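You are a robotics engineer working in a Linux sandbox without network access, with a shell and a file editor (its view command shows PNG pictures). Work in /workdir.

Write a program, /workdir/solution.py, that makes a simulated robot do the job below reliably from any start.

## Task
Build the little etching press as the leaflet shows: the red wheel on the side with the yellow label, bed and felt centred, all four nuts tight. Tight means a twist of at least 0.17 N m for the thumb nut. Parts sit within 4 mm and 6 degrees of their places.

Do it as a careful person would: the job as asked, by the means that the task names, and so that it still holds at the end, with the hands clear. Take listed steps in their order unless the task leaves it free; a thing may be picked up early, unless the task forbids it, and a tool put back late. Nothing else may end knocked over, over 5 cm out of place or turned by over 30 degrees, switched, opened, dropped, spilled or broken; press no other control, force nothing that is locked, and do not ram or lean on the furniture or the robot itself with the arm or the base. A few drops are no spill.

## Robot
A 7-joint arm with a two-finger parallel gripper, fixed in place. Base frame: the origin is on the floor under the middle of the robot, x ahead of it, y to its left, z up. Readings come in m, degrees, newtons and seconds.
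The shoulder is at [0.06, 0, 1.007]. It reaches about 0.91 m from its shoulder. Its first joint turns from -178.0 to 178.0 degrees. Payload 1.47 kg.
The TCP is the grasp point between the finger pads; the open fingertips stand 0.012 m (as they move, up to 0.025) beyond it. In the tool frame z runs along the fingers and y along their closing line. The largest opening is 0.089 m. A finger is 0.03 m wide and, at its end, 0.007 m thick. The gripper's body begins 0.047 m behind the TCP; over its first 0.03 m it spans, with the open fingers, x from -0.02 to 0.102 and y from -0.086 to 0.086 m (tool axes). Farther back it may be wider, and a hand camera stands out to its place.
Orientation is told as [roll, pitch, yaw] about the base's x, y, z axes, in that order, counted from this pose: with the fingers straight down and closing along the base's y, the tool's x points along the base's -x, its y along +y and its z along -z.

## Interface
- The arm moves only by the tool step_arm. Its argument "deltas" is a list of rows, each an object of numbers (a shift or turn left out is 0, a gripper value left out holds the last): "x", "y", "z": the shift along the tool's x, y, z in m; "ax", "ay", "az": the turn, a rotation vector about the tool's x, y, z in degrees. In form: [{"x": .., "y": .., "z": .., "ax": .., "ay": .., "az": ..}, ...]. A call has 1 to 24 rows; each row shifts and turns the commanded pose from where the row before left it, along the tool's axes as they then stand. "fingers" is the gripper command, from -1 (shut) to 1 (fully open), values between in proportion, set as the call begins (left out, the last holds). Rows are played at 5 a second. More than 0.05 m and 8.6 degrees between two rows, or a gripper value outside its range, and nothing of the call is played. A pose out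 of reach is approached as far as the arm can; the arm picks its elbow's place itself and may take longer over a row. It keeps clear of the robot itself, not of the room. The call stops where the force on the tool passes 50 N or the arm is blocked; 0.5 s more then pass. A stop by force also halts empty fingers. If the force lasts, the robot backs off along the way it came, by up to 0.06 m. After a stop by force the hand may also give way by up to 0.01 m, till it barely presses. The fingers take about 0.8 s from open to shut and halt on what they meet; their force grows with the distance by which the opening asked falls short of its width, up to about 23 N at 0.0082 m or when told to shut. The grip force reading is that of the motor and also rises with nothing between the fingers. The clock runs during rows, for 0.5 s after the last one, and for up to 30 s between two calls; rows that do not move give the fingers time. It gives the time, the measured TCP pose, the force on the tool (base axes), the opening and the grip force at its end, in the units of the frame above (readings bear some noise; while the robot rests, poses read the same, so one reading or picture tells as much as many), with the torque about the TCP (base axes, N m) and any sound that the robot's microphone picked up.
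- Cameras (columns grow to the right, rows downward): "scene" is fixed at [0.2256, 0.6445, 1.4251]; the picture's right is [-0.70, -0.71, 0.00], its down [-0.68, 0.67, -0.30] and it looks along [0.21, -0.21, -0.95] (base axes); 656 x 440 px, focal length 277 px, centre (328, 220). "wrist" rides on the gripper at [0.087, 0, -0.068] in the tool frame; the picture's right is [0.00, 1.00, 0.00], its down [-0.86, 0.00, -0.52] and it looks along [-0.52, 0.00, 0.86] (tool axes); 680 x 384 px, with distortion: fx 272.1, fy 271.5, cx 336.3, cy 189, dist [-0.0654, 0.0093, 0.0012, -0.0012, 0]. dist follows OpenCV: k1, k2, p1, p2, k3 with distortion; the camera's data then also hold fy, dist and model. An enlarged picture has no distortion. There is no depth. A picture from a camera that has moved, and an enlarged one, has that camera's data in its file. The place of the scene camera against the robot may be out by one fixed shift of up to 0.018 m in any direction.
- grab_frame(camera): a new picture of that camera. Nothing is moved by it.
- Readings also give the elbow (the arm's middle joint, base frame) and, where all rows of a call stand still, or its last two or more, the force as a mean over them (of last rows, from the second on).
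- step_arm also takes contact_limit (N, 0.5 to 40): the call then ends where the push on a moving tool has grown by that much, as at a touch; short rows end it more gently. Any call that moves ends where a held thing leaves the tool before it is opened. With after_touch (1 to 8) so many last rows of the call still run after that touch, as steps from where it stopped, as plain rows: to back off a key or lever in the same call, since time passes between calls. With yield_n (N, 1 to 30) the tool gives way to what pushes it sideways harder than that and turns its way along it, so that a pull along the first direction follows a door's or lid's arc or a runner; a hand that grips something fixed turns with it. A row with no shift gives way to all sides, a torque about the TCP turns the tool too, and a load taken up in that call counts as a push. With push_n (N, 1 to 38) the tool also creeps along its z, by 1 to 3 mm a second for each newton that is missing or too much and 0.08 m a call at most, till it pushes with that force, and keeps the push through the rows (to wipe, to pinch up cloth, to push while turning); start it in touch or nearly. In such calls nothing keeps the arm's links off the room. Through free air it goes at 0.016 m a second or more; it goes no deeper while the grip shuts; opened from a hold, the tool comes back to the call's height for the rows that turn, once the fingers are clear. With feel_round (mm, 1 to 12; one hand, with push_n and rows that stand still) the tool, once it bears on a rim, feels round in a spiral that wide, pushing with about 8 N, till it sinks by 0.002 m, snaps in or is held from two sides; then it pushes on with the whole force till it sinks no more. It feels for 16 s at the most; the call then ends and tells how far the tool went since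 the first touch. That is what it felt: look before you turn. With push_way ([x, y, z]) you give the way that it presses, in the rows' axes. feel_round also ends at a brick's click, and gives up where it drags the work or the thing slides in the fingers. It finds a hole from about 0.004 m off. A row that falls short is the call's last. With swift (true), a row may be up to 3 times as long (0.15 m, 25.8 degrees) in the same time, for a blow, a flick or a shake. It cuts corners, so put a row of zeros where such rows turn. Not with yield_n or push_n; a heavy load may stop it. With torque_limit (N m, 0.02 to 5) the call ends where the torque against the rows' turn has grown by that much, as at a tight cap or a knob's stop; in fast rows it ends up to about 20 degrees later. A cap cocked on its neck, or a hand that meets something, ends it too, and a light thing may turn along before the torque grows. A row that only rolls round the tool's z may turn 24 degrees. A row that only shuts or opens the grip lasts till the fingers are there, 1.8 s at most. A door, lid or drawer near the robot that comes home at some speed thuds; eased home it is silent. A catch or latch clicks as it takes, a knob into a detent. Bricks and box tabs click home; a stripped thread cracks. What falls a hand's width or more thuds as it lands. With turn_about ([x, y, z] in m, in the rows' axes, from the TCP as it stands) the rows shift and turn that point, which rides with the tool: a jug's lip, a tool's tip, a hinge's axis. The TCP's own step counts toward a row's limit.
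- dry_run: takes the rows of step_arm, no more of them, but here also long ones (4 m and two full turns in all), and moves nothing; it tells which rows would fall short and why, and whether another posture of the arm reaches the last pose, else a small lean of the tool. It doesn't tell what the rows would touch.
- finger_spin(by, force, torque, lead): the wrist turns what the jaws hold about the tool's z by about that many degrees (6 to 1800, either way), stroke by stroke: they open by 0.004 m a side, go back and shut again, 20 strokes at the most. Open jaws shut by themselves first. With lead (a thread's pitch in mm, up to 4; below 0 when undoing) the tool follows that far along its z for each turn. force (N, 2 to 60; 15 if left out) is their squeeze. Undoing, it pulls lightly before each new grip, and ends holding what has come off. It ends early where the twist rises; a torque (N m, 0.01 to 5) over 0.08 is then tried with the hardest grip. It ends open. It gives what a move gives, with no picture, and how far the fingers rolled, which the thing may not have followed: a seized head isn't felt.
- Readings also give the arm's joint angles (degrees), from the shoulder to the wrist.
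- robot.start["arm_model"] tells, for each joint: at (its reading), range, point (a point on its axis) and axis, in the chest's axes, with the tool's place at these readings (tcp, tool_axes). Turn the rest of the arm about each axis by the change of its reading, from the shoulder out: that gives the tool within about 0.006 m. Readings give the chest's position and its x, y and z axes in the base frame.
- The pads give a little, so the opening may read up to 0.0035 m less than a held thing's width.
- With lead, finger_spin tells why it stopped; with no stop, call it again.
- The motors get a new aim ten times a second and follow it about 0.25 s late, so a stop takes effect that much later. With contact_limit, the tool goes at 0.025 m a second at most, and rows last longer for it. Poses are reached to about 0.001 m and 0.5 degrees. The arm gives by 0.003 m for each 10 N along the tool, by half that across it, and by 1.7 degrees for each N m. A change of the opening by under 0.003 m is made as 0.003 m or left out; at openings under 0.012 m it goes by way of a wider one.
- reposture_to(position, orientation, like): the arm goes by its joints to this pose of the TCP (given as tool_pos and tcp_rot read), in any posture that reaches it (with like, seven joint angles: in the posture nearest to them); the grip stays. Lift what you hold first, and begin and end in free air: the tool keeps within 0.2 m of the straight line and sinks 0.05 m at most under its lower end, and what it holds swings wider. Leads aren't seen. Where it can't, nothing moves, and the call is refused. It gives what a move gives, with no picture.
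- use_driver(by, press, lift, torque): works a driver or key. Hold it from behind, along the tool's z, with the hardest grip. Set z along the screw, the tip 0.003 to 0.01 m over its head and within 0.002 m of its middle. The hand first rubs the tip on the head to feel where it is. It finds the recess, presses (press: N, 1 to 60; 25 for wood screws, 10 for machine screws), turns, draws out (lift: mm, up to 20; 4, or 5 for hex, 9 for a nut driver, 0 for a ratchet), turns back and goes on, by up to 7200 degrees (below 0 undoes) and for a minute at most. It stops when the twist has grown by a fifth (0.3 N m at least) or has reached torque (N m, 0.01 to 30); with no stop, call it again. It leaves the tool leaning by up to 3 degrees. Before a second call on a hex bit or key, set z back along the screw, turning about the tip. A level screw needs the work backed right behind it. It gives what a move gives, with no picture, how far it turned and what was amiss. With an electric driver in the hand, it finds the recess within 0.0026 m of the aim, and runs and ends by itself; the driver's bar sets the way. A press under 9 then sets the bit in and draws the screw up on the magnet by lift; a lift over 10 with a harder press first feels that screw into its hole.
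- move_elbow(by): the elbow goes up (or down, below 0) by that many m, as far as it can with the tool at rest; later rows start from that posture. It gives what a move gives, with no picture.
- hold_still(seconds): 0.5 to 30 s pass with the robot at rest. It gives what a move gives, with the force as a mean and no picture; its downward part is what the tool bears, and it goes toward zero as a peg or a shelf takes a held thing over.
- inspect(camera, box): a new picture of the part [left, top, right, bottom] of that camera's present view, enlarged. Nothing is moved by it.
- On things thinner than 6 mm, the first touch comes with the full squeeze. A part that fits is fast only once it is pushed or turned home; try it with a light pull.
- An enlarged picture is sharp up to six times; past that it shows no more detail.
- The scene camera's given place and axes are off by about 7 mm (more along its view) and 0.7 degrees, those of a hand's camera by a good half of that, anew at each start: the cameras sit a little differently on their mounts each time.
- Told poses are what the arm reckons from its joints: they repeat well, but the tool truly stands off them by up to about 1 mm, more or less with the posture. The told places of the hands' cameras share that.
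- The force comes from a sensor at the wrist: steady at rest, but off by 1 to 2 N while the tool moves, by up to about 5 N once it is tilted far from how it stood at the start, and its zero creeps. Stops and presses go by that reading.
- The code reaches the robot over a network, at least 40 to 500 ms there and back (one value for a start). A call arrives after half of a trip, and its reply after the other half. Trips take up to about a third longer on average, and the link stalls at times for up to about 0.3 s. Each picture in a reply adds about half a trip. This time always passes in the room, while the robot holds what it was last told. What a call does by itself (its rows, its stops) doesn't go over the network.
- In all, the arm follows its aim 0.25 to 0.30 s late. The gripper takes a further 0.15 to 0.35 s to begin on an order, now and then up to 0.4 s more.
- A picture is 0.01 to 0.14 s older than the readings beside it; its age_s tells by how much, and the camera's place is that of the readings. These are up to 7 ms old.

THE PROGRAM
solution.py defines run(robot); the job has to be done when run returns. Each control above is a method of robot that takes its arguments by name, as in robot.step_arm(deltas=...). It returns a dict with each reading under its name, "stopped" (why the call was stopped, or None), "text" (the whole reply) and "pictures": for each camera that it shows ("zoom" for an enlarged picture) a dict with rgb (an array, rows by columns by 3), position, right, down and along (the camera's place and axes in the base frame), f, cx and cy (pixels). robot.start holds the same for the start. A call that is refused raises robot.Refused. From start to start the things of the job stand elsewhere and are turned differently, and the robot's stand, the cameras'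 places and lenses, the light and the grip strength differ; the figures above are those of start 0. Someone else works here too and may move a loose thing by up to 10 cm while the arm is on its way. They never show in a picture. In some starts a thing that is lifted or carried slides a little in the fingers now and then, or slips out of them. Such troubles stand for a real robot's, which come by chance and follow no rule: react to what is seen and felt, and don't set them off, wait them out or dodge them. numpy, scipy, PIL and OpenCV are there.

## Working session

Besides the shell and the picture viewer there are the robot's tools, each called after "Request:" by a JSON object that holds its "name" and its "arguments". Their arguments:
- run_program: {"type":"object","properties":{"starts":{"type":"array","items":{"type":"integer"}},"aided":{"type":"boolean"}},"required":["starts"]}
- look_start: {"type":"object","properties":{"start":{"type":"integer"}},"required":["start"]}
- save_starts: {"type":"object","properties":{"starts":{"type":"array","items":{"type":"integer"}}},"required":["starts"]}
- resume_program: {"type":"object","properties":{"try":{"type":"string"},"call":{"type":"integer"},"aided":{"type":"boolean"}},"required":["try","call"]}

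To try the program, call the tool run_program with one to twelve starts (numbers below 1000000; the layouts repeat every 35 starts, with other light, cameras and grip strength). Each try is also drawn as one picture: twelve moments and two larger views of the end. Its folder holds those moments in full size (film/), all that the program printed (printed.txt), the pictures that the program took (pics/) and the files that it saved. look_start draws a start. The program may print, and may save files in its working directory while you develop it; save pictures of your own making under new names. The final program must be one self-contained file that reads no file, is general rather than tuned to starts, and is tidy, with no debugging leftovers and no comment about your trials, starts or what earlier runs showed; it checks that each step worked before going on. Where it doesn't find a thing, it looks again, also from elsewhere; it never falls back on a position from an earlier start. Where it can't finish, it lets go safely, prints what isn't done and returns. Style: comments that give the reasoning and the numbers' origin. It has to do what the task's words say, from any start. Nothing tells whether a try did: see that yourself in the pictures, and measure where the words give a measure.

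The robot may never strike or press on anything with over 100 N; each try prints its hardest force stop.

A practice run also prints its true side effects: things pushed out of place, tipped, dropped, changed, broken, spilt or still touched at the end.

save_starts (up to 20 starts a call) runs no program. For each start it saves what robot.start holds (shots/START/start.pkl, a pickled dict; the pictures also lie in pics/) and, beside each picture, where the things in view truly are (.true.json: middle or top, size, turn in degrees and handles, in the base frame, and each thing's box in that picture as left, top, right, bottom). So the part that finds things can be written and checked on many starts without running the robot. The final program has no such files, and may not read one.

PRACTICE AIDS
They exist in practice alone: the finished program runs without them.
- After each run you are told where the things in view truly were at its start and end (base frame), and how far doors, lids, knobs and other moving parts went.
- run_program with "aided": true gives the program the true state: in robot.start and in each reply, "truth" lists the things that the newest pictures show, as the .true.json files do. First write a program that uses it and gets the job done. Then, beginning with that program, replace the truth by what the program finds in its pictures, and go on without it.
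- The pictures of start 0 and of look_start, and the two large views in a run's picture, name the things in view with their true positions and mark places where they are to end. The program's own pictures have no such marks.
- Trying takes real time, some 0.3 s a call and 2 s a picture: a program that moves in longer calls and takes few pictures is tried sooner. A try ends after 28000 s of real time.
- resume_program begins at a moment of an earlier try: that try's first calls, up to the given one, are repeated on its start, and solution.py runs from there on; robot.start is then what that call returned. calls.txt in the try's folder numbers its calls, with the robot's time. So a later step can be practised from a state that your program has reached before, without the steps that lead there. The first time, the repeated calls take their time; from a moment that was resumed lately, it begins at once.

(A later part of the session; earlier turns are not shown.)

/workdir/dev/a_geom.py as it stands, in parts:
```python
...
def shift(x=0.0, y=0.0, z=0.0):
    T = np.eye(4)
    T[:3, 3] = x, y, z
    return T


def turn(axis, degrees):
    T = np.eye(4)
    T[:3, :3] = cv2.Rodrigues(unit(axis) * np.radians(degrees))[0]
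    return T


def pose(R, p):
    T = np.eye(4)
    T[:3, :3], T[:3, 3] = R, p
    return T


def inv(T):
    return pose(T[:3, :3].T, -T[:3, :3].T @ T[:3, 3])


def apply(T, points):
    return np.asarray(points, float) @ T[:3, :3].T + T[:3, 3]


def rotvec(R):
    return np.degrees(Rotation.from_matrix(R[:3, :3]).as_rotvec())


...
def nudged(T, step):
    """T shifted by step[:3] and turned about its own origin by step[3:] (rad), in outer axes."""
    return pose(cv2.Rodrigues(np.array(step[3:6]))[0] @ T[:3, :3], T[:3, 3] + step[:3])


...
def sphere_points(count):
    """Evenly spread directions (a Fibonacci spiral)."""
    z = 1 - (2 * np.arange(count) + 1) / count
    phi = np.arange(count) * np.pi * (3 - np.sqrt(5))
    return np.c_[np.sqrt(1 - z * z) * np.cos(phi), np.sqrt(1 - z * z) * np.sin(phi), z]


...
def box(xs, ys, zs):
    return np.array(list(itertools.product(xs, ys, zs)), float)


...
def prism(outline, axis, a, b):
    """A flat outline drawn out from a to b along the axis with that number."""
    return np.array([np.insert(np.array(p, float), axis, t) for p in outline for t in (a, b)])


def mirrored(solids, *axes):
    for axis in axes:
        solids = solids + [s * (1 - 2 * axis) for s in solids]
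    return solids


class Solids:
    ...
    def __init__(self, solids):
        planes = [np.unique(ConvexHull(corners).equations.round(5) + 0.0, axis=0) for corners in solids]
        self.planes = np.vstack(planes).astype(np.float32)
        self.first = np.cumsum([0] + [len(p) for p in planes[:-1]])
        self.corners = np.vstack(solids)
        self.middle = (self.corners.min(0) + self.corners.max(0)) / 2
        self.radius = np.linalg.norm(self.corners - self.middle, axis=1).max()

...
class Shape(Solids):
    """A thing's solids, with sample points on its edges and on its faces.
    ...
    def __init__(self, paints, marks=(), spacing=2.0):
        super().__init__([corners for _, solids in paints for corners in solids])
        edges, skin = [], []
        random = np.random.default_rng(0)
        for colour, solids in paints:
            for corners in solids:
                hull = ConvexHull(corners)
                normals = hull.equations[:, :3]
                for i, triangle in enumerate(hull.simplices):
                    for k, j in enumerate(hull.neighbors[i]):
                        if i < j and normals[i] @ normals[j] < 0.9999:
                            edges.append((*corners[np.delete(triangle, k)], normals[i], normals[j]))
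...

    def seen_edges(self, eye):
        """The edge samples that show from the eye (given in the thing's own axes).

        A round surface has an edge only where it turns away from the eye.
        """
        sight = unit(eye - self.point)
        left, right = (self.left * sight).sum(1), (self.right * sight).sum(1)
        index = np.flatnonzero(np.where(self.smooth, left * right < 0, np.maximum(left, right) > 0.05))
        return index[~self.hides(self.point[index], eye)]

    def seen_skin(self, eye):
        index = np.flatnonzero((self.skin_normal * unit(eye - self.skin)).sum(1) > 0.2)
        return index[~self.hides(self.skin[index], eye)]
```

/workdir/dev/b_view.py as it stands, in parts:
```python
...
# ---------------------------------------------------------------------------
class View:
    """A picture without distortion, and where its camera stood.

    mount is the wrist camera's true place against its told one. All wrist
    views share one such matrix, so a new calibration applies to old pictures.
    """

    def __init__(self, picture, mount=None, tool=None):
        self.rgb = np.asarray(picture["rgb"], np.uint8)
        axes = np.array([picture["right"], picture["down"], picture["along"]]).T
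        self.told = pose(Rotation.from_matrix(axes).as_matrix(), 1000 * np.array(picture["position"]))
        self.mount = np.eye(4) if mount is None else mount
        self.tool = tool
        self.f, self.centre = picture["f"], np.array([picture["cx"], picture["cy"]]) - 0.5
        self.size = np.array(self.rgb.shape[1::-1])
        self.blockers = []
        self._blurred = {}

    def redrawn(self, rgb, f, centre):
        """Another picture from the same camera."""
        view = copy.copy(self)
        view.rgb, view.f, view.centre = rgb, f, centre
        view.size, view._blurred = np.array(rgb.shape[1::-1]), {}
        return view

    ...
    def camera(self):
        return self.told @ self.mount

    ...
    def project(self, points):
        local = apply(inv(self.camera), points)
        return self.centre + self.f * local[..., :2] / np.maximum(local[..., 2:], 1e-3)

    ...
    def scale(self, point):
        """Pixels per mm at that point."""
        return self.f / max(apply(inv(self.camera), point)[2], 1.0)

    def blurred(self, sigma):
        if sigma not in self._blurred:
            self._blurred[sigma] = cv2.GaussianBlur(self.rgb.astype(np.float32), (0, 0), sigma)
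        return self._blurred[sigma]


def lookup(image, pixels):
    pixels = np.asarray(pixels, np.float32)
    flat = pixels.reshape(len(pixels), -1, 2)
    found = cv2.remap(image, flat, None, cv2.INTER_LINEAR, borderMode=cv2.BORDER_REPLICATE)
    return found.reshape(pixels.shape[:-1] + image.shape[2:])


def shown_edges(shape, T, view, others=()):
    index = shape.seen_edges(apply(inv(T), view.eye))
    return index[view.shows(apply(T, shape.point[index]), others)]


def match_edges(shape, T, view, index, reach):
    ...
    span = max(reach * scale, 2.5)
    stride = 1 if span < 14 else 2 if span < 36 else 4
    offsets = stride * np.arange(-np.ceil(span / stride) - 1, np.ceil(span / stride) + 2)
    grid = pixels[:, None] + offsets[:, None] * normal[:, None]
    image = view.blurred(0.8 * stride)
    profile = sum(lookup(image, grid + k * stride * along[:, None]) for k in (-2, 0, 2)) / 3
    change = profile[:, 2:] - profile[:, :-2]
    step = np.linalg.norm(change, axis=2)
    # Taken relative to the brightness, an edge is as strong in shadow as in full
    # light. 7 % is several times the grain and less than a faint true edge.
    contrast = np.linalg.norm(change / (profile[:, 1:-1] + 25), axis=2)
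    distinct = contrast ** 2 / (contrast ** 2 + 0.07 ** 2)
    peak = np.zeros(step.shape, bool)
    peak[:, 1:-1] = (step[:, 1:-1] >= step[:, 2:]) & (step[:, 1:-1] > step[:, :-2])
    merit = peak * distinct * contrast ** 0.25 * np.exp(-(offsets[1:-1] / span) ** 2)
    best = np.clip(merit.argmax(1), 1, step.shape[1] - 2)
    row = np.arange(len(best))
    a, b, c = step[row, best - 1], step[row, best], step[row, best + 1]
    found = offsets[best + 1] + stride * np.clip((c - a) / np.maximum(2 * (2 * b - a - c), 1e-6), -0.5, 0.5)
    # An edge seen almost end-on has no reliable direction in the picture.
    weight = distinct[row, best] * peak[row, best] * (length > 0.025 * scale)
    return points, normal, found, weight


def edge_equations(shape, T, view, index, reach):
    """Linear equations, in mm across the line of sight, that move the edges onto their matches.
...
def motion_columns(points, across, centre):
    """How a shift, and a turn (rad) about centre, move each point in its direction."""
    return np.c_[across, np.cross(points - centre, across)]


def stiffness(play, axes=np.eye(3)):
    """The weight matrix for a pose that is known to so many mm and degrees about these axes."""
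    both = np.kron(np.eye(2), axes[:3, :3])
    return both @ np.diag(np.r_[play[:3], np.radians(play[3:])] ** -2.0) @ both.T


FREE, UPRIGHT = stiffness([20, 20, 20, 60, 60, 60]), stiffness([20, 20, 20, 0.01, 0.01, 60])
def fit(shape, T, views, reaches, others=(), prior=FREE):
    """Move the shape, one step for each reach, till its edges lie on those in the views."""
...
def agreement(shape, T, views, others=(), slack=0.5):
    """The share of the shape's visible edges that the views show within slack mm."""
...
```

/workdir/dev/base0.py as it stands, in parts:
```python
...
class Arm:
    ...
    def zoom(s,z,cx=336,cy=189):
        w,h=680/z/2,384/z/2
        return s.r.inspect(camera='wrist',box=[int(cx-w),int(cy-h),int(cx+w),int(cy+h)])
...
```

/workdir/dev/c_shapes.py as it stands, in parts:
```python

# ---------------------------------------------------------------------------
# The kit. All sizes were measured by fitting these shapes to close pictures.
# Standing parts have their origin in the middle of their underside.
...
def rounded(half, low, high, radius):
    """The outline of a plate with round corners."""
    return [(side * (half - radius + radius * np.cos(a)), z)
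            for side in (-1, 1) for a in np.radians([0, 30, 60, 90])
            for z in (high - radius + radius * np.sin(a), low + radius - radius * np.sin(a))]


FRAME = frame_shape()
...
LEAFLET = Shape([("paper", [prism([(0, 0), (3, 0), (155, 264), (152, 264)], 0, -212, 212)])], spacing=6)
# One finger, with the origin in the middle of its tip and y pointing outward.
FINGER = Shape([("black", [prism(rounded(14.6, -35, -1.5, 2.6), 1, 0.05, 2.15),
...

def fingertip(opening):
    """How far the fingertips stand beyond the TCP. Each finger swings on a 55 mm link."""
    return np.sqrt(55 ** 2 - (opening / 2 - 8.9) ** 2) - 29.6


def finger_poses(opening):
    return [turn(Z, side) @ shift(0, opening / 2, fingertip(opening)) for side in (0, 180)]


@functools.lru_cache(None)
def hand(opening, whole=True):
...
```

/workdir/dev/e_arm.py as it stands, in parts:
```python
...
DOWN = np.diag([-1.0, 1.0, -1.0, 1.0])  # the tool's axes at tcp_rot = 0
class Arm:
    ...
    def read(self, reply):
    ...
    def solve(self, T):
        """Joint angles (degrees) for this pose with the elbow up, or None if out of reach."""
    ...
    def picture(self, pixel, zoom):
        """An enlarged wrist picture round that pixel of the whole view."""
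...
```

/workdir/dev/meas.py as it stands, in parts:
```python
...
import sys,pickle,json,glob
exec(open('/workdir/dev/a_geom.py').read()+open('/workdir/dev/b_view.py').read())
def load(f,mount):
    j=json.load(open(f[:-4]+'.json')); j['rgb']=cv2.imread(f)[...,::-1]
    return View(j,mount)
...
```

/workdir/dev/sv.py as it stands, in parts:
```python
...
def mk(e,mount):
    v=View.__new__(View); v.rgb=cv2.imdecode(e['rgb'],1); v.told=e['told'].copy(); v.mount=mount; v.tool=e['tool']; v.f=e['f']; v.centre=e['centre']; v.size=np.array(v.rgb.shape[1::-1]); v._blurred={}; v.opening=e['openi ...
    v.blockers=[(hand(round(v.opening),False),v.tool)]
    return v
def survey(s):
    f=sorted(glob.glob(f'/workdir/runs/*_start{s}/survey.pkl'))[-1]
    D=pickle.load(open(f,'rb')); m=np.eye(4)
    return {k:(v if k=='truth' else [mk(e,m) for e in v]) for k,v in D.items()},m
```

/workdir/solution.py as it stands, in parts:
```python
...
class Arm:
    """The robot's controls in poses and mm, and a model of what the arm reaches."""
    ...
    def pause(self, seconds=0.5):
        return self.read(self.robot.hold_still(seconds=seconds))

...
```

```bash
cd /workdir; python3 - <<'E'
s=open('dev/a_geom.py').read()
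s=s.replace('''        super().__init__([corners for _, solids in paints for corners in solids])
''','''        super().__init__([corners for _, solids in paints for corners in solids])
        self._aspects = {}
''')
s+='''
    def aspect(self, k):
        """An even choice of the edge and face samples that show from DIRECTIONS[k]."""
        if k not in self._aspects:
            eye = self.middle + DIRECTIONS[k] * (300 + 2 * self.radius)
            self._aspects[k] = [np.resize(index if len(index) else 0, count) if len(index) < count
                                else index[np.arange(count) * len(index) // count]
                                for index, count in ((self.seen_edges(eye), 96), (self.seen_skin(eye), 48))]
        return self._aspects[k]
'''
s=s.replace('''# ---------------------------------------------------------------------------
# Shapes: every''','''DIRECTIONS = sphere_points(300)  # about 12 degrees apart


# ---------------------------------------------------------------------------
# Shapes: every''')
open('dev/a_geom.py','w').write(s)
s=open('dev/b_view.py').read()
s=s.replace("self._blurred = {}","self._drawn = {}").replace("view._blurred = np","view._drawn = np")
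a=s.index("    def blurred("); b=s.index("def lookup(")
s=s[:a]+'''    def crop(self, point, radius, scale):
        """What lies within radius mm of the point, at scale pixels per mm or less; None if unseen."""
        ratio, middle = min(1.0, scale / self.scale(point)), self.project(point)
        half = 1.3 * radius * self.scale(point) + 4
        low, high = (np.clip(middle + side * half, 0, self.size).astype(int) for side in (-1, 1))
        if (high - low).min() * ratio < 12 or apply(inv(self.camera), point)[2] < 20:
            return None
        rgb = cv2.resize(self.rgb[low[1]:high[1], low[0]:high[0]], None, fx=ratio, fy=ratio,
                         interpolation=cv2.INTER_AREA)
        return self.redrawn(rgb, self.f * ratio, (self.centre - low + 0.5) * ratio - 0.5)

    def cover(self, things):
        """The pixels that these solids take up."""
        mask = np.zeros(self.rgb.shape[:2], np.uint8)
        for solids, T in things:
            for corners in solids.each:
                pixels = np.clip(self.project(apply(T, corners)), -2e4, 2e4)
                cv2.fillConvexPoly(mask, cv2.convexHull(pixels.round().astype(np.int32)), 1)
        return mask > 0

    @drawn_once
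    def clear(self):
        """The pixels that the hand leaves free."""
        return ~self.cover(self.blockers)

    @drawn_once
    def blurred(self, sigma):
        return cv2.GaussianBlur(self.rgb.astype(np.float32), (0, 0), sigma)

    @drawn_once
    def edge_maps(self, spread):
        """For each of 8 directions, how clearly an edge runs that way within spread pixels."""
        image = self.blurred(0.8)
        gx, gy = (cv2.Sobel(image, -1, *order, scale=0.25) / (image + 25) for order in ((1, 0), (0, 1)))
        xx, yy, xy = (gx * gx).sum(2), (gy * gy).sum(2), (gx * gy).sum(2)
        energy = xx + yy + 1e-9
        crest = energy / cv2.dilate(energy, np.ones((3, 3))) * energy / (energy + FAINT ** 2)
        disc = cv2.getStructuringElement(cv2.MORPH_ELLIPSE, (2 * spread + 1,) * 2)
        maps = []
        for a in np.arange(8) * np.pi / 8:
            share = (np.sin(a) ** 2 * xx - np.sin(2 * a) * xy + np.cos(a) ** 2 * yy) / energy
            maps.append(cv2.GaussianBlur(cv2.dilate((crest * share ** 5).astype(np.float32), disc),
                                         (0, 0), 0.3 + 0.5 * spread))
        # Clutter has edges in all directions and so tells little.
        return np.array(maps) - 0.5 * np.mean(maps, 0)


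'''+s[b:]
s=s.replace('''class View:''','''# Taken relative to the brightness, an edge is as strong in shadow as in full
# light. 7 % is several times the grain and less than a faint true edge.
FAINT = 0.07


def drawn_once(method):
    """Keep what a View has worked out from its picture."""
    def kept(self, *args):
        if (method, args) not in self._drawn:
            self._drawn[method, args] = method(self, *args)
        return self._drawn[method, args]
    return kept


class View:''')
s=s.replace('''    # Taken relative to the brightness, an edge is as strong in shadow as in full
    # light. 7 % is several times the grain and less than a faint true edge.
    contrast =''','''    contrast =''').replace("contrast ** 2 + 0.07 ** 2","contrast ** 2 + FAINT ** 2")
open('dev/b_view.py','w').write(s)
s=open('dev/a_geom.py').read()
s=s.replace("        self.corners = np.vstack(solids)\n","        self.each, self.corners = solids, np.vstack(solids)\n")
open('dev/a_geom.py','w').write(s)
E
sed -i 's/v._blurred={}/v._drawn={}/' dev/sv.py
cat > dev/d_search.py <<'E'


# ---------------------------------------------------------------------------
# Searching for a shape's pose among many candidates
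# ---------------------------------------------------------------------------
RANDOM = np.random.default_rng(1)


def rate(shape, poses, views, spread, colour=1.0):
    """A quick score for each of many poses, from edges within spread mm and from colours."""
    total, count = np.zeros(len(poses)), np.zeros(len(poses))
    for view in views:
        seen = (inv(view.camera) @ poses).astype(np.float32)
        R, p = seen[:, :3, :3].transpose(0, 2, 1), seen[:, None, :3, 3]
        towards = -np.einsum("nij,nj->ni", R, p[:, 0] + shape.middle @ R)
        kinds, kind = np.unique((towards @ DIRECTIONS.T).argmax(1), return_inverse=True)
        edges, skin = (np.array(column)[kind] for column in zip(*map(shape.aspect, kinds)))

        def pixels(points):
            local = points.astype(np.float32) @ R + p
            flat = local[..., :2] / np.maximum(local[..., 2:], 1)
            spot = (flat * np.float32(view.f) + np.float32(view.centre + 0.5)).astype(int)
            inner = np.clip(spot, 0, view.size - 1)
            column, row = inner[..., 0], inner[..., 1]
            return flat, row, column, (spot == inner).all(-1) & view.clear()[row, column]

        flat, row, column, shown = pixels(shape.point[edges])
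        along = shape.along[edges].astype(np.float32) @ R
        along = along[..., :2] - flat * along[..., 2:]
        way = np.round(np.arctan2(along[..., 1], along[..., 0]) * 8 / np.pi).astype(int) % 8
        maps = view.edge_maps(int(spread * view.scale(poses[0, :3, 3]) + 0.5))
        total += (maps[way, row, column] * shown).mean(1)
        count += shown.mean(1)
        if colour:
            _, row, column, shown = pixels(shape.skin[skin])
            total += 0.5 * colour * (view.paints()[shape.skin_paint[skin], row, column] * shown).mean(1)
    return total / (count + 0.3)


def scattered(shape, poses, count, shifts, turns):
    """count copies of each pose, shifted (mm) and turned about its middle (degrees) at random."""
    poses = np.repeat(poses, count, 0)
    size = RANDOM.choice([0.4, 1], (len(poses), 1))
    middles = poses[:, :3, :3] @ shape.middle + poses[:, :3, 3] + size * RANDOM.normal(0, shifts, (len(poses), 3))
    spin = Rotation.from_rotvec(size * RANDOM.normal(0, turns, (len(poses), 3)), degrees=True)
    poses[:, :3, :3] = spin.as_matrix() @ poses[:, :3, :3]
    poses[:, :3, 3] = middles - poses[:, :3, :3] @ shape.middle
    return poses


def distinct(shape, poses, count, apart):
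    """The first so many poses that differ by more than apart mm at some corner of the shape's box."""
    low, high = shape.corners.min(0), shape.corners.max(0)
    axis = getattr(shape, "axis", None)
    marks = box(*zip(low, high)) if axis is None else shape.middle + shape.radius * np.array([axis, -axis])
    spots = [np.einsum("nij,kj->nki", poses[:, :3, :3], apply(S, marks)) + poses[:, None, :3, 3]
             for S in getattr(shape, "twins", [np.eye(4)])]
    free, chosen = np.ones(len(poses), bool), []
    while free.any() and len(chosen) < count:
        chosen.append(free.argmax())
        for other in spots:
            free &= np.linalg.norm(other - spots[0][chosen[-1]], axis=2).max(1) > apart
    return poses[chosen]


def climb(shape, poses, views, spreads, keep=60, level=False, colour=1.0):
    """Let the best candidates climb the score at ever finer spreads; returns them best first."""
    for spread in spreads:
        scores = np.concatenate([rate(shape, poses[k:k + 3000], views, spread, colour)
                                 for k in range(0, len(poses), 3000)])
        poses = distinct(shape, poses[np.argsort(-scores)[:4000]], keep, 1.5 * spread + 1)
        turns = np.degrees(spread / shape.radius) * (Z if level else np.ones(3))
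        for _ in range(3):
            tries = scattered(shape, poses, 16, spread * np.ones(3), turns)
            tries[::16] = poses
            scores = rate(shape, tries, views, spread, colour).reshape(-1, 16)
            poses = tries.reshape(-1, 16, 4, 4)[np.arange(len(poses)), scores.argmax(1)]
        keep = max(keep * 2 // 3, 4)
    return poses[np.argsort(-scores.max(1))]
E
python3 - <<'E'
s=open('/workdir/dev/c_shapes.py').read()
a=s.index("# One finger, with"); b=s.index("def fingertip")
s=s[:a].rstrip()+"\n\n\n"+s[b:]
a=s.index("def finger_poses"); b=s.index("@functools.lru_cache(None)")
s=s[:a]+'''def finger_shape(opening):
    """Both fingers in tool axes, exactly enough to calibrate the camera on: a pad on a plate."""
    pad = prism(rounded(14.6, -35, -1.5, 2.6), 1, 0.05, 2.15)
    plate = prism(rounded(15.8, -36, 0, 3.85), 1, 2.15, 7.1)
    shape = Shape([("black", mirrored([s + (0, opening / 2, fingertip(opening)) for s in (pad, plate)], Y))], spacing=1)
    shape.keep_edges(shape.point[:, 2] > fingertip(opening) - 28)  # farther back the links join in
    return shape


'''+s[b:]
open('/workdir/dev/c_shapes.py','w').write(s)
s=open('/workdir/dev/a_geom.py').read()
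s=s.replace('''    def seen_edges(self, eye):''','''    def keep_edges(self, keep):
        self.point, self.along, self.left, self.right, self.smooth = (
            column[keep] for column in (self.point, self.along, self.left, self.right, self.smooth))

    def seen_edges(self, eye):''')
open('/workdir/dev/a_geom.py','w').write(s)
E
git init -q 2>/dev/null; mv dev/d_calib.py dev/d_tcalib.py
cat > dev/d_tcalib.py <<'E'


def find_fingers(mount, view):
    """A first calibration: shift the camera till it sees the fingers where they are."""
    fingers, bare = finger_shape(view.opening), view.redrawn(view.rgb, view.f, view.centre)
    bare.blockers = []
    # The told place of the camera is off by about 4 mm along each axis.
    poses = np.array([view.tool @ shift(*d) for d in itertools.product(np.arange(-15, 16, 1.5), repeat=3)])
    poses = climb(fingers, poses, [bare], (1, 0.6, 0.3), 20, level=True, colour=0)
    fits = [fit(fingers, T, [bare], (0.7, 0.5, 0.4, 0.3), prior=stiffness([9, 9, 9, 0.3, 0.3, 0.3])) for T in poses[:5]]
    best = max(fits, key=lambda T: agreement(fingers, T, [bare], slack=0.15))
    mount[:] = inv(view.told) @ view.tool @ inv(best) @ view.camera
    return fingers, view.tool, bare


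def calibrate(mount, frame, frame_views, finger_sights, reaches):
    """Find the wrist camera's true place on the hand, and return the frame's pose.

    The fingers, whose place is known, fix the camera's position; the frame, seen
    from several sides, fixes its axes. mount is changed in place. Each view may
    also be off by a shift of its own, as the arm's true pose is.
    """
    size = 12 + 3 * len(frame_views)
    for reach in reaches:
        H, g = np.zeros((size, size)), np.zeros(size)
        H[:6, :6] = stiffness([10, 10, 10, 1, 1, 1])
        H[6:12, 6:12] = UPRIGHT
        H[12:, 12:] = np.eye(size - 12) / 0.3 ** 2
        for k, (shape, T, view) in enumerate([(FRAME, frame, v) for v in frame_views] + finger_sights):
            index = shown_edges(shape, T, view)
            if len(index) <= 5:
                continue
            points, across, miss, weight = edge_equations(shape, T, view, index, reach if shape is FRAME else 0.4)
            J = np.zeros((len(index), size))
            J[:, :6] = -motion_columns(points, across, view.eye) @ np.kron(np.eye(2), view.camera[:3, :3])
            if shape is FRAME:
                J[:, 6:12] = motion_columns(points, across, frame[:3, 3])
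                J[:, 12 + 3 * k:15 + 3 * k] = across
            else:
                weight = 9 * weight  # the fingers are three times nearer
            H += J.T @ (J * weight[:, None])
            g += J.T @ (weight * miss)
        step = np.linalg.solve(H, g)
        mount[:] = mount @ nudged(np.eye(4), step[:6])
        frame = nudged(frame, step[6:12])
    return frame
E
cat > dev/t1.py <<'E'
exec(open('/workdir/dev/sv.py').read())
C=pickle.load(open('dev/cal4.pkl','rb'))[2]; out={}
for s in list(range(11))+[13]:
    D,m=survey(s); t=D['truth'][0]; t0=time.time()
    T=shift(1000*t['centre'][0],1000*t['centre'][1],740)@turn(Z,t['yaw'])
    fs=find_fingers(m,D['fingers'][0]); m0=m.copy()
    T=calibrate(m,T,D['cal'],[fs],[5,4,3,3,2,2,1.5,1.5,1,1,1])
    out[s]=T,m
    print(s,T[:3,3].round(1),m0[:3,3].round(1),m[:3,3].round(1),rotvec(m).round(2),*((C[s][1][:3,3].round(1),rotvec(C[s][1]).round(2)) if s in C else ''),np.round([agreement(FRAME,T,[v]) for v in D['cal']+D['pano']],2),round(agreement(fs[0],fs[1],[fs[2]],slack=.15),2),round(time.time()-t0,1))
pickle.dump(out,open('dev/cal5.pkl','wb'))
E
python3 dev/t1.py; rm -rf .git
```

```text
0 [364.9 510.  740.5] [ 1.  -1.4 -3.1] [ 1.5 -1.1 -3.2] [ 0.2  -0.21 -0.33] [ 1.  -1.8 -3.1] [ 0.16 -0.21 -0.3 ] [0.58 0.57 0.57 0.54 0.53 0.49 0.54] 0.92 0.7
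1 [364.3 501.2 740. ] [-2.1 -0.3 -1.4] [-2.  -0.4 -1.4] [-0.02 -0.09 -0.02] [-3.  -0.1 -1.4] [-0.    0.05 -0.08] [0.52 0.62 0.6  0.45 0.46 0.47 0.54] 0.91 0.6
2 [260.7 359.6 739.5] [ 3.5 -2.  11.3] [ 3.5 -1.9 11.3] [0.1  0.19 0.23] [ 3.1 -1.1 11.1] [0.21 0.25 0.24] [0.49 0.61 0.56 0.45 0.42 0.49 0.52] 0.89 0.6
3 [370.3 423.8 739.9] [-4.1  4.   3.8] [-3.9  3.6  3.9] [-0.2  -0.13  0.19] [-3.8  3.4  4. ] [-0.24 -0.13  0.22] [0.58 0.59 0.6  0.61 0.64 0.51 0.65] 0.9 0.6
4 [330.5 449.1 740.3] [-1.7 -2.5 -9.6] [-1.7 -2.1 -9.7] [0.24 0.01 0.17] [-1.1 -1.6 -9.4] [ 0.31 -0.08  0.19] [0.66 0.63 0.67 0.6  0.6  0.48 0.58] 0.91 0.6
5 [318.2 457.9 739.5] [-3.9 -2.8 -4. ] [-3.6 -2.7 -4.1] [ 0.06 -0.1  -0.01] [-4.1 -1.8 -3.9] [ 0.13 -0.04 -0.06] [0.59 0.5  0.64 0.35 0.23 0.33 0.58] 0.89 0.6
6 [370.8 429.3 739.4] [-1.1  0.2  6.3] [-1.7 -0.5  6.6] [-0.41  0.08  0.31] [0.25 0.64 0.62 0.55 0.6  0.6  0.54] 0.71 0.7
7 [343.4 459.8 739.4] [ 0.3 -1.7 -0.9] [ 0.6 -1.5 -1. ] [ 0.12 -0.18  0.25] [ 1.2 -1.2 -0.9] [ 0.1  -0.2   0.16] [0.54 0.59 0.56 0.53 0.23 0.29 0.51] 0.89 0.6
8 [226.2 400.5 740.2] [0.1 1.6 8.7] [0.8 1.4 8.8] [-0.15 -0.4  -0.09] [1.1 1.8 8.8] [-0.06 -0.43 -0.06] [0.6  0.59 0.64 0.54 0.25 0.51 0.62] 0.89 0.6
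9 [329.7 524.9 741. ] [ 5.  -0.6  3.9] [4.6 0.2 3.5] [0.58 0.24 0.24] [ 4.2 -0.2  3.9] [0.6  0.25 0.21] [0.69 0.67 0.74 0.6  0.4  0.34 0.33] 0.91 0.6
10 [508.1 189.3 740.5] [-2.6 -6.3  2.1] [-2.8 -6.   2. ] [ 0.2   0.06 -0.25] [0.61 0.62 0.63 0.63 0.57 0.35 0.41] 0.9 0.6
13 [307.4 485.9 739.7] [ 0.5 -0.3 -0.1] [ 0.7 -0.2 -0.1] [ 0.07 -0.04  0.12] [0.4 0.5 0.1] [0.13 0.   0.06] [0.57 0.58 0.6  0.47 0.4  0.36 0.56] 0.89 0.6
```

```bash
cd /workdir; cat > dev/t2.py <<'E'
exec(open('/workdir/dev/sv.py').read())
for s in (1,4):
    D,m=survey(s)
    st=pickle.load(open(f'shots/{s}/start.pkl','rb'))
    R=Rotation.from_euler("xyz", st["tcp_rot"], degrees=True).as_matrix(); tool=pose(R @ DOWN[:3, :3], 1000 * np.array(st["tool_pos"]))
    c=inv(tool)@View(st['pictures']['wrist']).told; print('start',c[:3,3].round(2),rotvec(c).round(2),st['pictures']['wrist']['position'],st['pictures']['wrist']['right'],st['tool_pos'],st['tcp_rot'])
    for k in('over','pano','cal','fingers'):
        for v in D[k]: c=inv(v.tool)@v.told; print(k,c[:3,3].round(2),rotvec(c).round(2),v.tool[:3,3].round(2))
E
python3 dev/t2.py; cat runs/008_start1/pics/*zoom.json | head -c 900; tail -5 runs/008_start1/calls.txt | cut -c1-300
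```

```text
start [ 8.61e+01 -5.00e-02 -6.71e+01] [-24.41 -24.44  87.58] [0.0265 0.4653 1.1291] [ 1.9e-03  1.0e+00 -3.0e-04] [0.1126, 0.4652, 1.062] [0.0, 0.0, -0.1]
over [ 86.54   0.86 -67.05] [-24.42 -24.37  87.67] [ 113.5  479.4 1146.8]
over [ 86.66   0.48 -66.95] [-24.37 -24.36  87.58] [ 371.5  514.6 1161.8]
pano [ 8.709e+01  2.000e-02 -6.663e+01] [-24.42 -24.41  87.6 ] [ 492.5  263.2 1066. ]
pano [ 87.01   0.3  -67.3 ] [-24.35 -24.38  87.68] [ 328.1  425.4 1067.6]
pano [ 86.81   0.4  -66.84] [-24.33 -24.43  87.6 ] [ 166.7  588.5 1067.4]
cal [ 86.14   0.5  -67.22] [-24.37 -24.47  87.64] [ 277.3  536.1 1008.5]
cal [ 86.83   0.28 -67.06] [-24.37 -24.38  87.6 ] [368.5 511.2 931.5]
cal [ 86.83  -0.63 -67.3 ] [-24.37 -24.37  87.6 ] [ 432.5  440.2 1009.7]
cal [ 86.37  -0.47 -67.06] [-24.39 -24.43  87.63] [362.  435.4 946.4]
fingers [ 86.52  -0.71 -67.32] [-24.43 -24.39  87.62] [568.4 297.9 887.5]
fingers [ 86.52  -0.71 -67.32] [-24.44 -24.4   87.62] [568.3 297.8 887.5]
start [ 86.6    0.45 -67.  ] [-24.34 -24.47  87.69] [0.2995 0.0661 1.1536] [ 4.1e-03  1.0e+00 -8.0e-04] [0.3861, 0.0655, 1.0866] [0.0, 0.0, -0.1]
over [ 85.73  -0.46 -67.34] [-24.49 -24.33  87.69] [ 532.2   94.8 1147.4]
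over [ 86.3   -0.41 -67.31] [-24.47 -24.4   87.64] [ 336.7  462.3 1160.5]
pano [ 86.73  -1.11 -66.97] [-24.54 -24.36  87.64] [ 459.3  209.7 1067.7]
pano [ 86.25  -0.62 -67.48] [-24.46 -24.36  87.73] [ 296.2  374.  1066.6]
pano [ 86.38  -0.37 -67.32] [-24.47 -24.35  87.74] [ 132.3  535.4 1067.5]
cal [ 87.39   0.36 -67.12] [-24.33 -24.48  87.64] [ 244.1  481.6 1009.7]
cal [ 86.84  -0.98 -67.11] [-24.51 -24.46  87.69] [335.4 458.8 931.2]
cal [ 85.98  -0.32 -67.12] [-24.4  -24.4   87.66] [ 400.1  388.3 1009.4]
cal [ 8.645e+01 -4.000e-02 -6.727e+01] [-24.38 -24.42  87.64] [329.1 382.4 947.1]
fingers [ 85.79  -0.   -67.41] [-24.37 -24.36  87.65] [536.1 244.9 888.7]
fingers [ 8.580e+01 -5.000e-02 -6.728e+01] [-24.44 -24.3   87.69] [536.  245.  888.8]
{"position": [0.1211, 0.5373, 1.2394], "right": [0.9937, -0.1119, -0.0028], "down": [-0.1093, -0.9751, 0.1929], "along": [-0.0243, -0.1914, -0.9812], "f": 241.8, "cx": 333.6, "cy": 190.7, "age_s": 0.067}{"position": [0.3948, 0.5532, 1.2616], "right": [0.8545, -0.5193, 0.0063], "down": [-0.5188, -0.8532, 0.0539], "along": [-0.0226, -0.0493, -0.9985], "f": 241.8, "cx": 333.6, "cy": 190.7, "age_s": 0.097}{"position": [0.5345, 0.3045, 1.1585], "right": [0.7064, -0.7078, -0.0033], "down": [-0.694, -0.6935, 0.1934], "along": [-0.1392, -0.1343, -0.9811], "f": 678.5, "cx": 935.5, "cy": 529.1, "age_s": 0.093}{"position": [0.5345, 0.3046, 1.1585], "right": [0.7065, -0.7078, -0.0032], "down": [-0.6939, -0.6935, 0.1934], "along": [-0.1391, -0.1344, -0.9811], "f": 698.8, "cx": 944.8, "cy": 180.0, "age_s": 0.082}{"position": [0.5345, 0.3046, 1.1584], "right": [0.7065, -0.7077, -0.0032], "down": [-0.6935 37.8 s step_arm
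36 37.8 s inspect
37 40.3 s step_arm
38 41.3 s hold_still
39 41.4 s inspect
```

```bash
cd /workdir; cat > build.sh <<'E'
#!/bin/bash
# build.sh [extra files]: concatenates the modules into solution.py
cd /workdir; cat $(ls dev/[a-l]_*.py) "$@" > solution.py; python3 -m py_compile solution.py
E
chmod +x build.sh; cat > dev/x_noise.py <<'E'


def run(robot):
    arm=Arm(robot); np.set_printoptions(suppress=True,precision=2)
    r=robot.inspect(camera='wrist',box=[300,170,400,230]); print([k for k in r], r['text'][:400])
    cmd=arm.tool.copy(); c0=View(r['pictures']['zoom']).told[:3,3]-cmd[:3,3]
    for d in [(0,0,0),(1,0,0),(0,1,0),(0,0,1),(3,0,0),(0,-3,0),(0,0,-3),(10,0,0),(0,10,0),(40,0,0),(0,40,0),(0,0,40),(-40,0,0),(0,-40,0),(0,0,-40),(.3,0,0),(.3,0,0)]:
        cmd=cmd@shift(*d)
        arm.read(robot.step_arm(deltas=[dict(x=d[0]/1e3,y=d[1]/1e3,z=d[2]/1e3),{'x':0}])); a=arm.tool[:3,3]-cmd[:3,3]
        v=View(robot.inspect(camera='wrist',box=[300,170,400,230])['pictures']['zoom']); b=v.told[:3,3]-c0-cmd[:3,3]
        arm.pause(1); a2=arm.tool[:3,3]-cmd[:3,3]
        v=View(robot.inspect(camera='wrist',box=[300,170,400,230])['pictures']['zoom'])
        print(d,a,b,a2,v.told[:3,3]-c0-cmd[:3,3],arm.reply['tcp_rot'])
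E
./build.sh dev/x_noise.py
```

```text
(no output)
```

Request:
{"name": "run_program", "arguments": {"starts": [0], "aided": true}}

```text
start 0: the program ran to its end; ended at 52 s after 69 calls; force stops 0; side effects: none; picture: runs/009_start0/film.png
truly, at the start (base frame, m): press frame middle [0.364, 0.51, 0.795], turned 133.0 degrees; drive roller middle [0.233, 0.589, 0.778], turned -45.0 degrees; press bed middle [0.217, 0.74, 0.76], turned -45.0 degrees; felt pad middle [0.131, 0.7, 0.758], turned -62.0 degrees; top roller middle [0.144, 0.613, 0.761], turned -31.0 degrees; brass bearing middle [0.46, 0.431, 0.748], turned -36.0 degrees; pressure block middle [0.486, 0.374, 0.756], turned -68.0 degrees; yoke bar middle [0.547, 0.41, 0.761], turned -45.0 degrees; brass bearing middle [0.519, 0.344, 0.756], turned -45.0 degrees; pressure block middle [0.628, 0.199, 0.748], turned -163.0 degrees; yoke bar middle [0.622, 0.335, 0.761], turned -45.0 degrees; thumb nut middle [0.434, 0.336, 0.755], turned -45.0 degrees; thumb nut middle [0.467, 0.278, 0.755], turned 97.0 degrees; thumb nut middle [0.514, 0.249, 0.755], turned -4.0 degrees; thumb nut middle [0.586, 0.224, 0.755], turned 79.0 degrees; roller board middle [0.189, 0.67, 0.756], turned -45.0 degrees
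truly, at the end (base frame, m): press frame middle [0.364, 0.51, 0.795], turned 133.0 degrees; drive roller middle [0.233, 0.589, 0.778], turned -45.0 degrees; press bed middle [0.217, 0.74, 0.76], turned -45.0 degrees; felt pad middle [0.131, 0.7, 0.758], turned -62.0 degrees; top roller middle [0.144, 0.613, 0.761], turned -31.0 degrees; brass bearing middle [0.46, 0.431, 0.748], turned -36.0 degrees; pressure block middle [0.486, 0.374, 0.756], turned -68.0 degrees; yoke bar middle [0.547, 0.41, 0.761], turned -45.0 degrees; brass bearing middle [0.519, 0.344, 0.756], turned -45.0 degrees; pressure block middle [0.628, 0.199, 0.748], turned -163.0 degrees; yoke bar middle [0.622, 0.335, 0.761], turned -45.0 degrees; thumb nut middle [0.434, 0.336, 0.755], turned -45.0 degrees; thumb nut middle [0.467, 0.278, 0.755], turned 97.0 degrees; thumb nut middle [0.514, 0.249, 0.755], turned -4.0 degrees; thumb nut middle [0.586, 0.224, 0.755], turned 79.0 degrees; roller board middle [0.189, 0.67, 0.756], turned -45.0 degrees
['stopped', 'text', '6.37 times; it has an f, cx and cy of its own', 'truth', 'pictures'] 6.37 times; it has an f, cx and cy of its own
(0, 0, 0) [-0.1  0.   0. ] [-0.1  0.   0.1] [-0.1  0.   0. ] [-0.1  0.   0.1] [0.0, 0.0, 0.0]
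(1, 0, 0) [-0.7 -0.3  0.2] [-0.6  0.1  0.1] [-0.6 -0.2  0.2] [-0.6  0.1  0.1] [0.0, 0.0, 0.0]
(0, 1, 0) [ 0.3 -0.1  0.2] [0.  0.  0.3] [ 0.2 -0.1  0.1] [ 0.  -0.1  0.2] [0.0, 0.0, 0.0]
(0, 0, 1) [ 0.3 -0.5  0. ] [ 0.  -0.3  0.1] [ 0.3 -0.5  0.1] [ 0.  -0.3  0.1] [0.0, 0.0, 0.0]
(3, 0, 0) [ 0.1 -0.5  0.2] [ 0.2 -0.1  0.1] [ 0.2 -0.5  0.2] [0.2 0.  0.1] [0.0, 0.0, 0.0]
(0, -3, 0) [-0.7 -0.1  0. ] [-0.8  0.4  0.3] [-0.6 -0.1  0. ] [-0.8  0.5  0.3] [0.0, 0.0, 0.0]
(0, 0, -3) [-0.5  0.   0.2] [-0.5  0.5  0.2] [-0.5  0.1  0.1] [-0.5  0.5  0.1] [0.0, 0.0, 0.0]
(10, 0, 0) [-0.3  0.2 -0.1] [-0.6  0.5  0. ] [-0.2  0.2 -0.1] [-0.5  0.5  0. ] [0.0, 0.0, 0.0]
(0, 10, 0) [-0.1  0.5  0.2] [-0.2  1.   0.2] [-0.2  0.4  0.3] [-0.2  0.9  0.3] [0.0, 0.0, 0.0]
(40, 0, 0) [-0.8 -0.2  0.3] [-0.5  0.4  0.3] [-0.3 -0.1  0.1] [-0.1  0.5  0.3] [0.0, 0.0, 0.0]
(0, 40, 0) [ 0.3  0.2 -0.4] [ 0.3  0.6 -0.3] [ 0.2 -0.2 -0.3] [ 0.2  0.4 -0.4] [0.0, 0.0, 0.0]
(0, 0, 40) [ 0.2 -0.5 -0.1] [-0.4  0.1  0.1] [-0.1 -0.4  0.3] [-0.5  0.1  0.3] [0.0, 0.0, 0.0]
(-40, 0, 0) [ 0.1 -0.4  0.4] [-0.1  0.2  0.7] [-0.3 -0.4  0.3] [-0.3  0.2  0.7] [0.0, 0.0, 0.0]
(0, -40, 0) [-0.7 -0.3  0.6] [-0.9  0.3  0.3] [-0.6 -0.1  0.4] [-0.8  0.5  0.3] [0.0, 0.0, 0.0]
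(0, 0, -40) [-0.6 -0.3  0.6] [-0.5  0.2  0.5] [-0.5 -0.2  0.3] [-0.5  0.3  0.3] [0.0, 0.0, 0.0]
(0.3, 0, 0) [-0.3 -0.3  0.3] [-0.2  0.3  0.3] [-0.2 -0.3  0.2] [-0.1  0.3  0.3] [0.0, 0.0, 0.0]
(0.3, 0, 0) [ 0.  -0.3  0.3] [0.1 0.3 0.3] [ 0.  -0.3  0.2] [0.2 0.3 0.3] [0.0, 0.0, 0.0]
```

```bash
cd /workdir; cat > dev/t2.py <<'E'
import cv2,json,glob,numpy as np
F=sorted(glob.glob('runs/009_start0/pics/*zoom.png'))[2::2]
L=[(cv2.imread(f,0).astype(np.float32),json.load(open(f[:-4]+'.json'))) for f in F]
w=cv2.createHanningWindow(L[0][0].shape[::-1],cv2.CV_32F)
for k in [1,2,3,4,5,6,15,16]:
    (a,ja),(b,jb)=L[k-1],L[k]
    g=lambda x: cv2.GaussianBlur(x,(0,0),2)-cv2.GaussianBlur(x,(0,0),15)
    M=np.eye(2,3,dtype=np.float32); d=1000*(np.array(jb['position'])-ja['position'])
    z=(1000*ja['position'][2]-748)/-ja['along'][2]
    pred=-np.array([d@ja['right'],d@ja['down']])*ja['f']/z-ja['f']*np.array([np.dot(jb['along'],ja['right']),np.dot(jb['along'],ja['down'])])
    M[:,2]=pred
    _,M=cv2.findTransformECC(g(a),g(b),M,cv2.MOTION_TRANSLATION)
    print(k,(pred*z/ja['f']).round(2),(M[:,2]*z/ja['f']).round(2))
E
python3 dev/t2.py
```

```text
1 [0.11 1.18] [0.01 1.  ]
2 [-0.96 -0.37] [-0.55 -0.5 ]
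3 [0.28 0.37] [0.04 0.41]
4 [-0.41  2.55] [-0.1   2.05]
5 [2.37 0.59] [1.83 0.61]
6 [ 0.16 -1.51] [-0.09 -1.21]
15 [ 0.01 -0.12] [0.02 0.01]
16 [-0.02 -0.06] [ 0.   -0.02]
```

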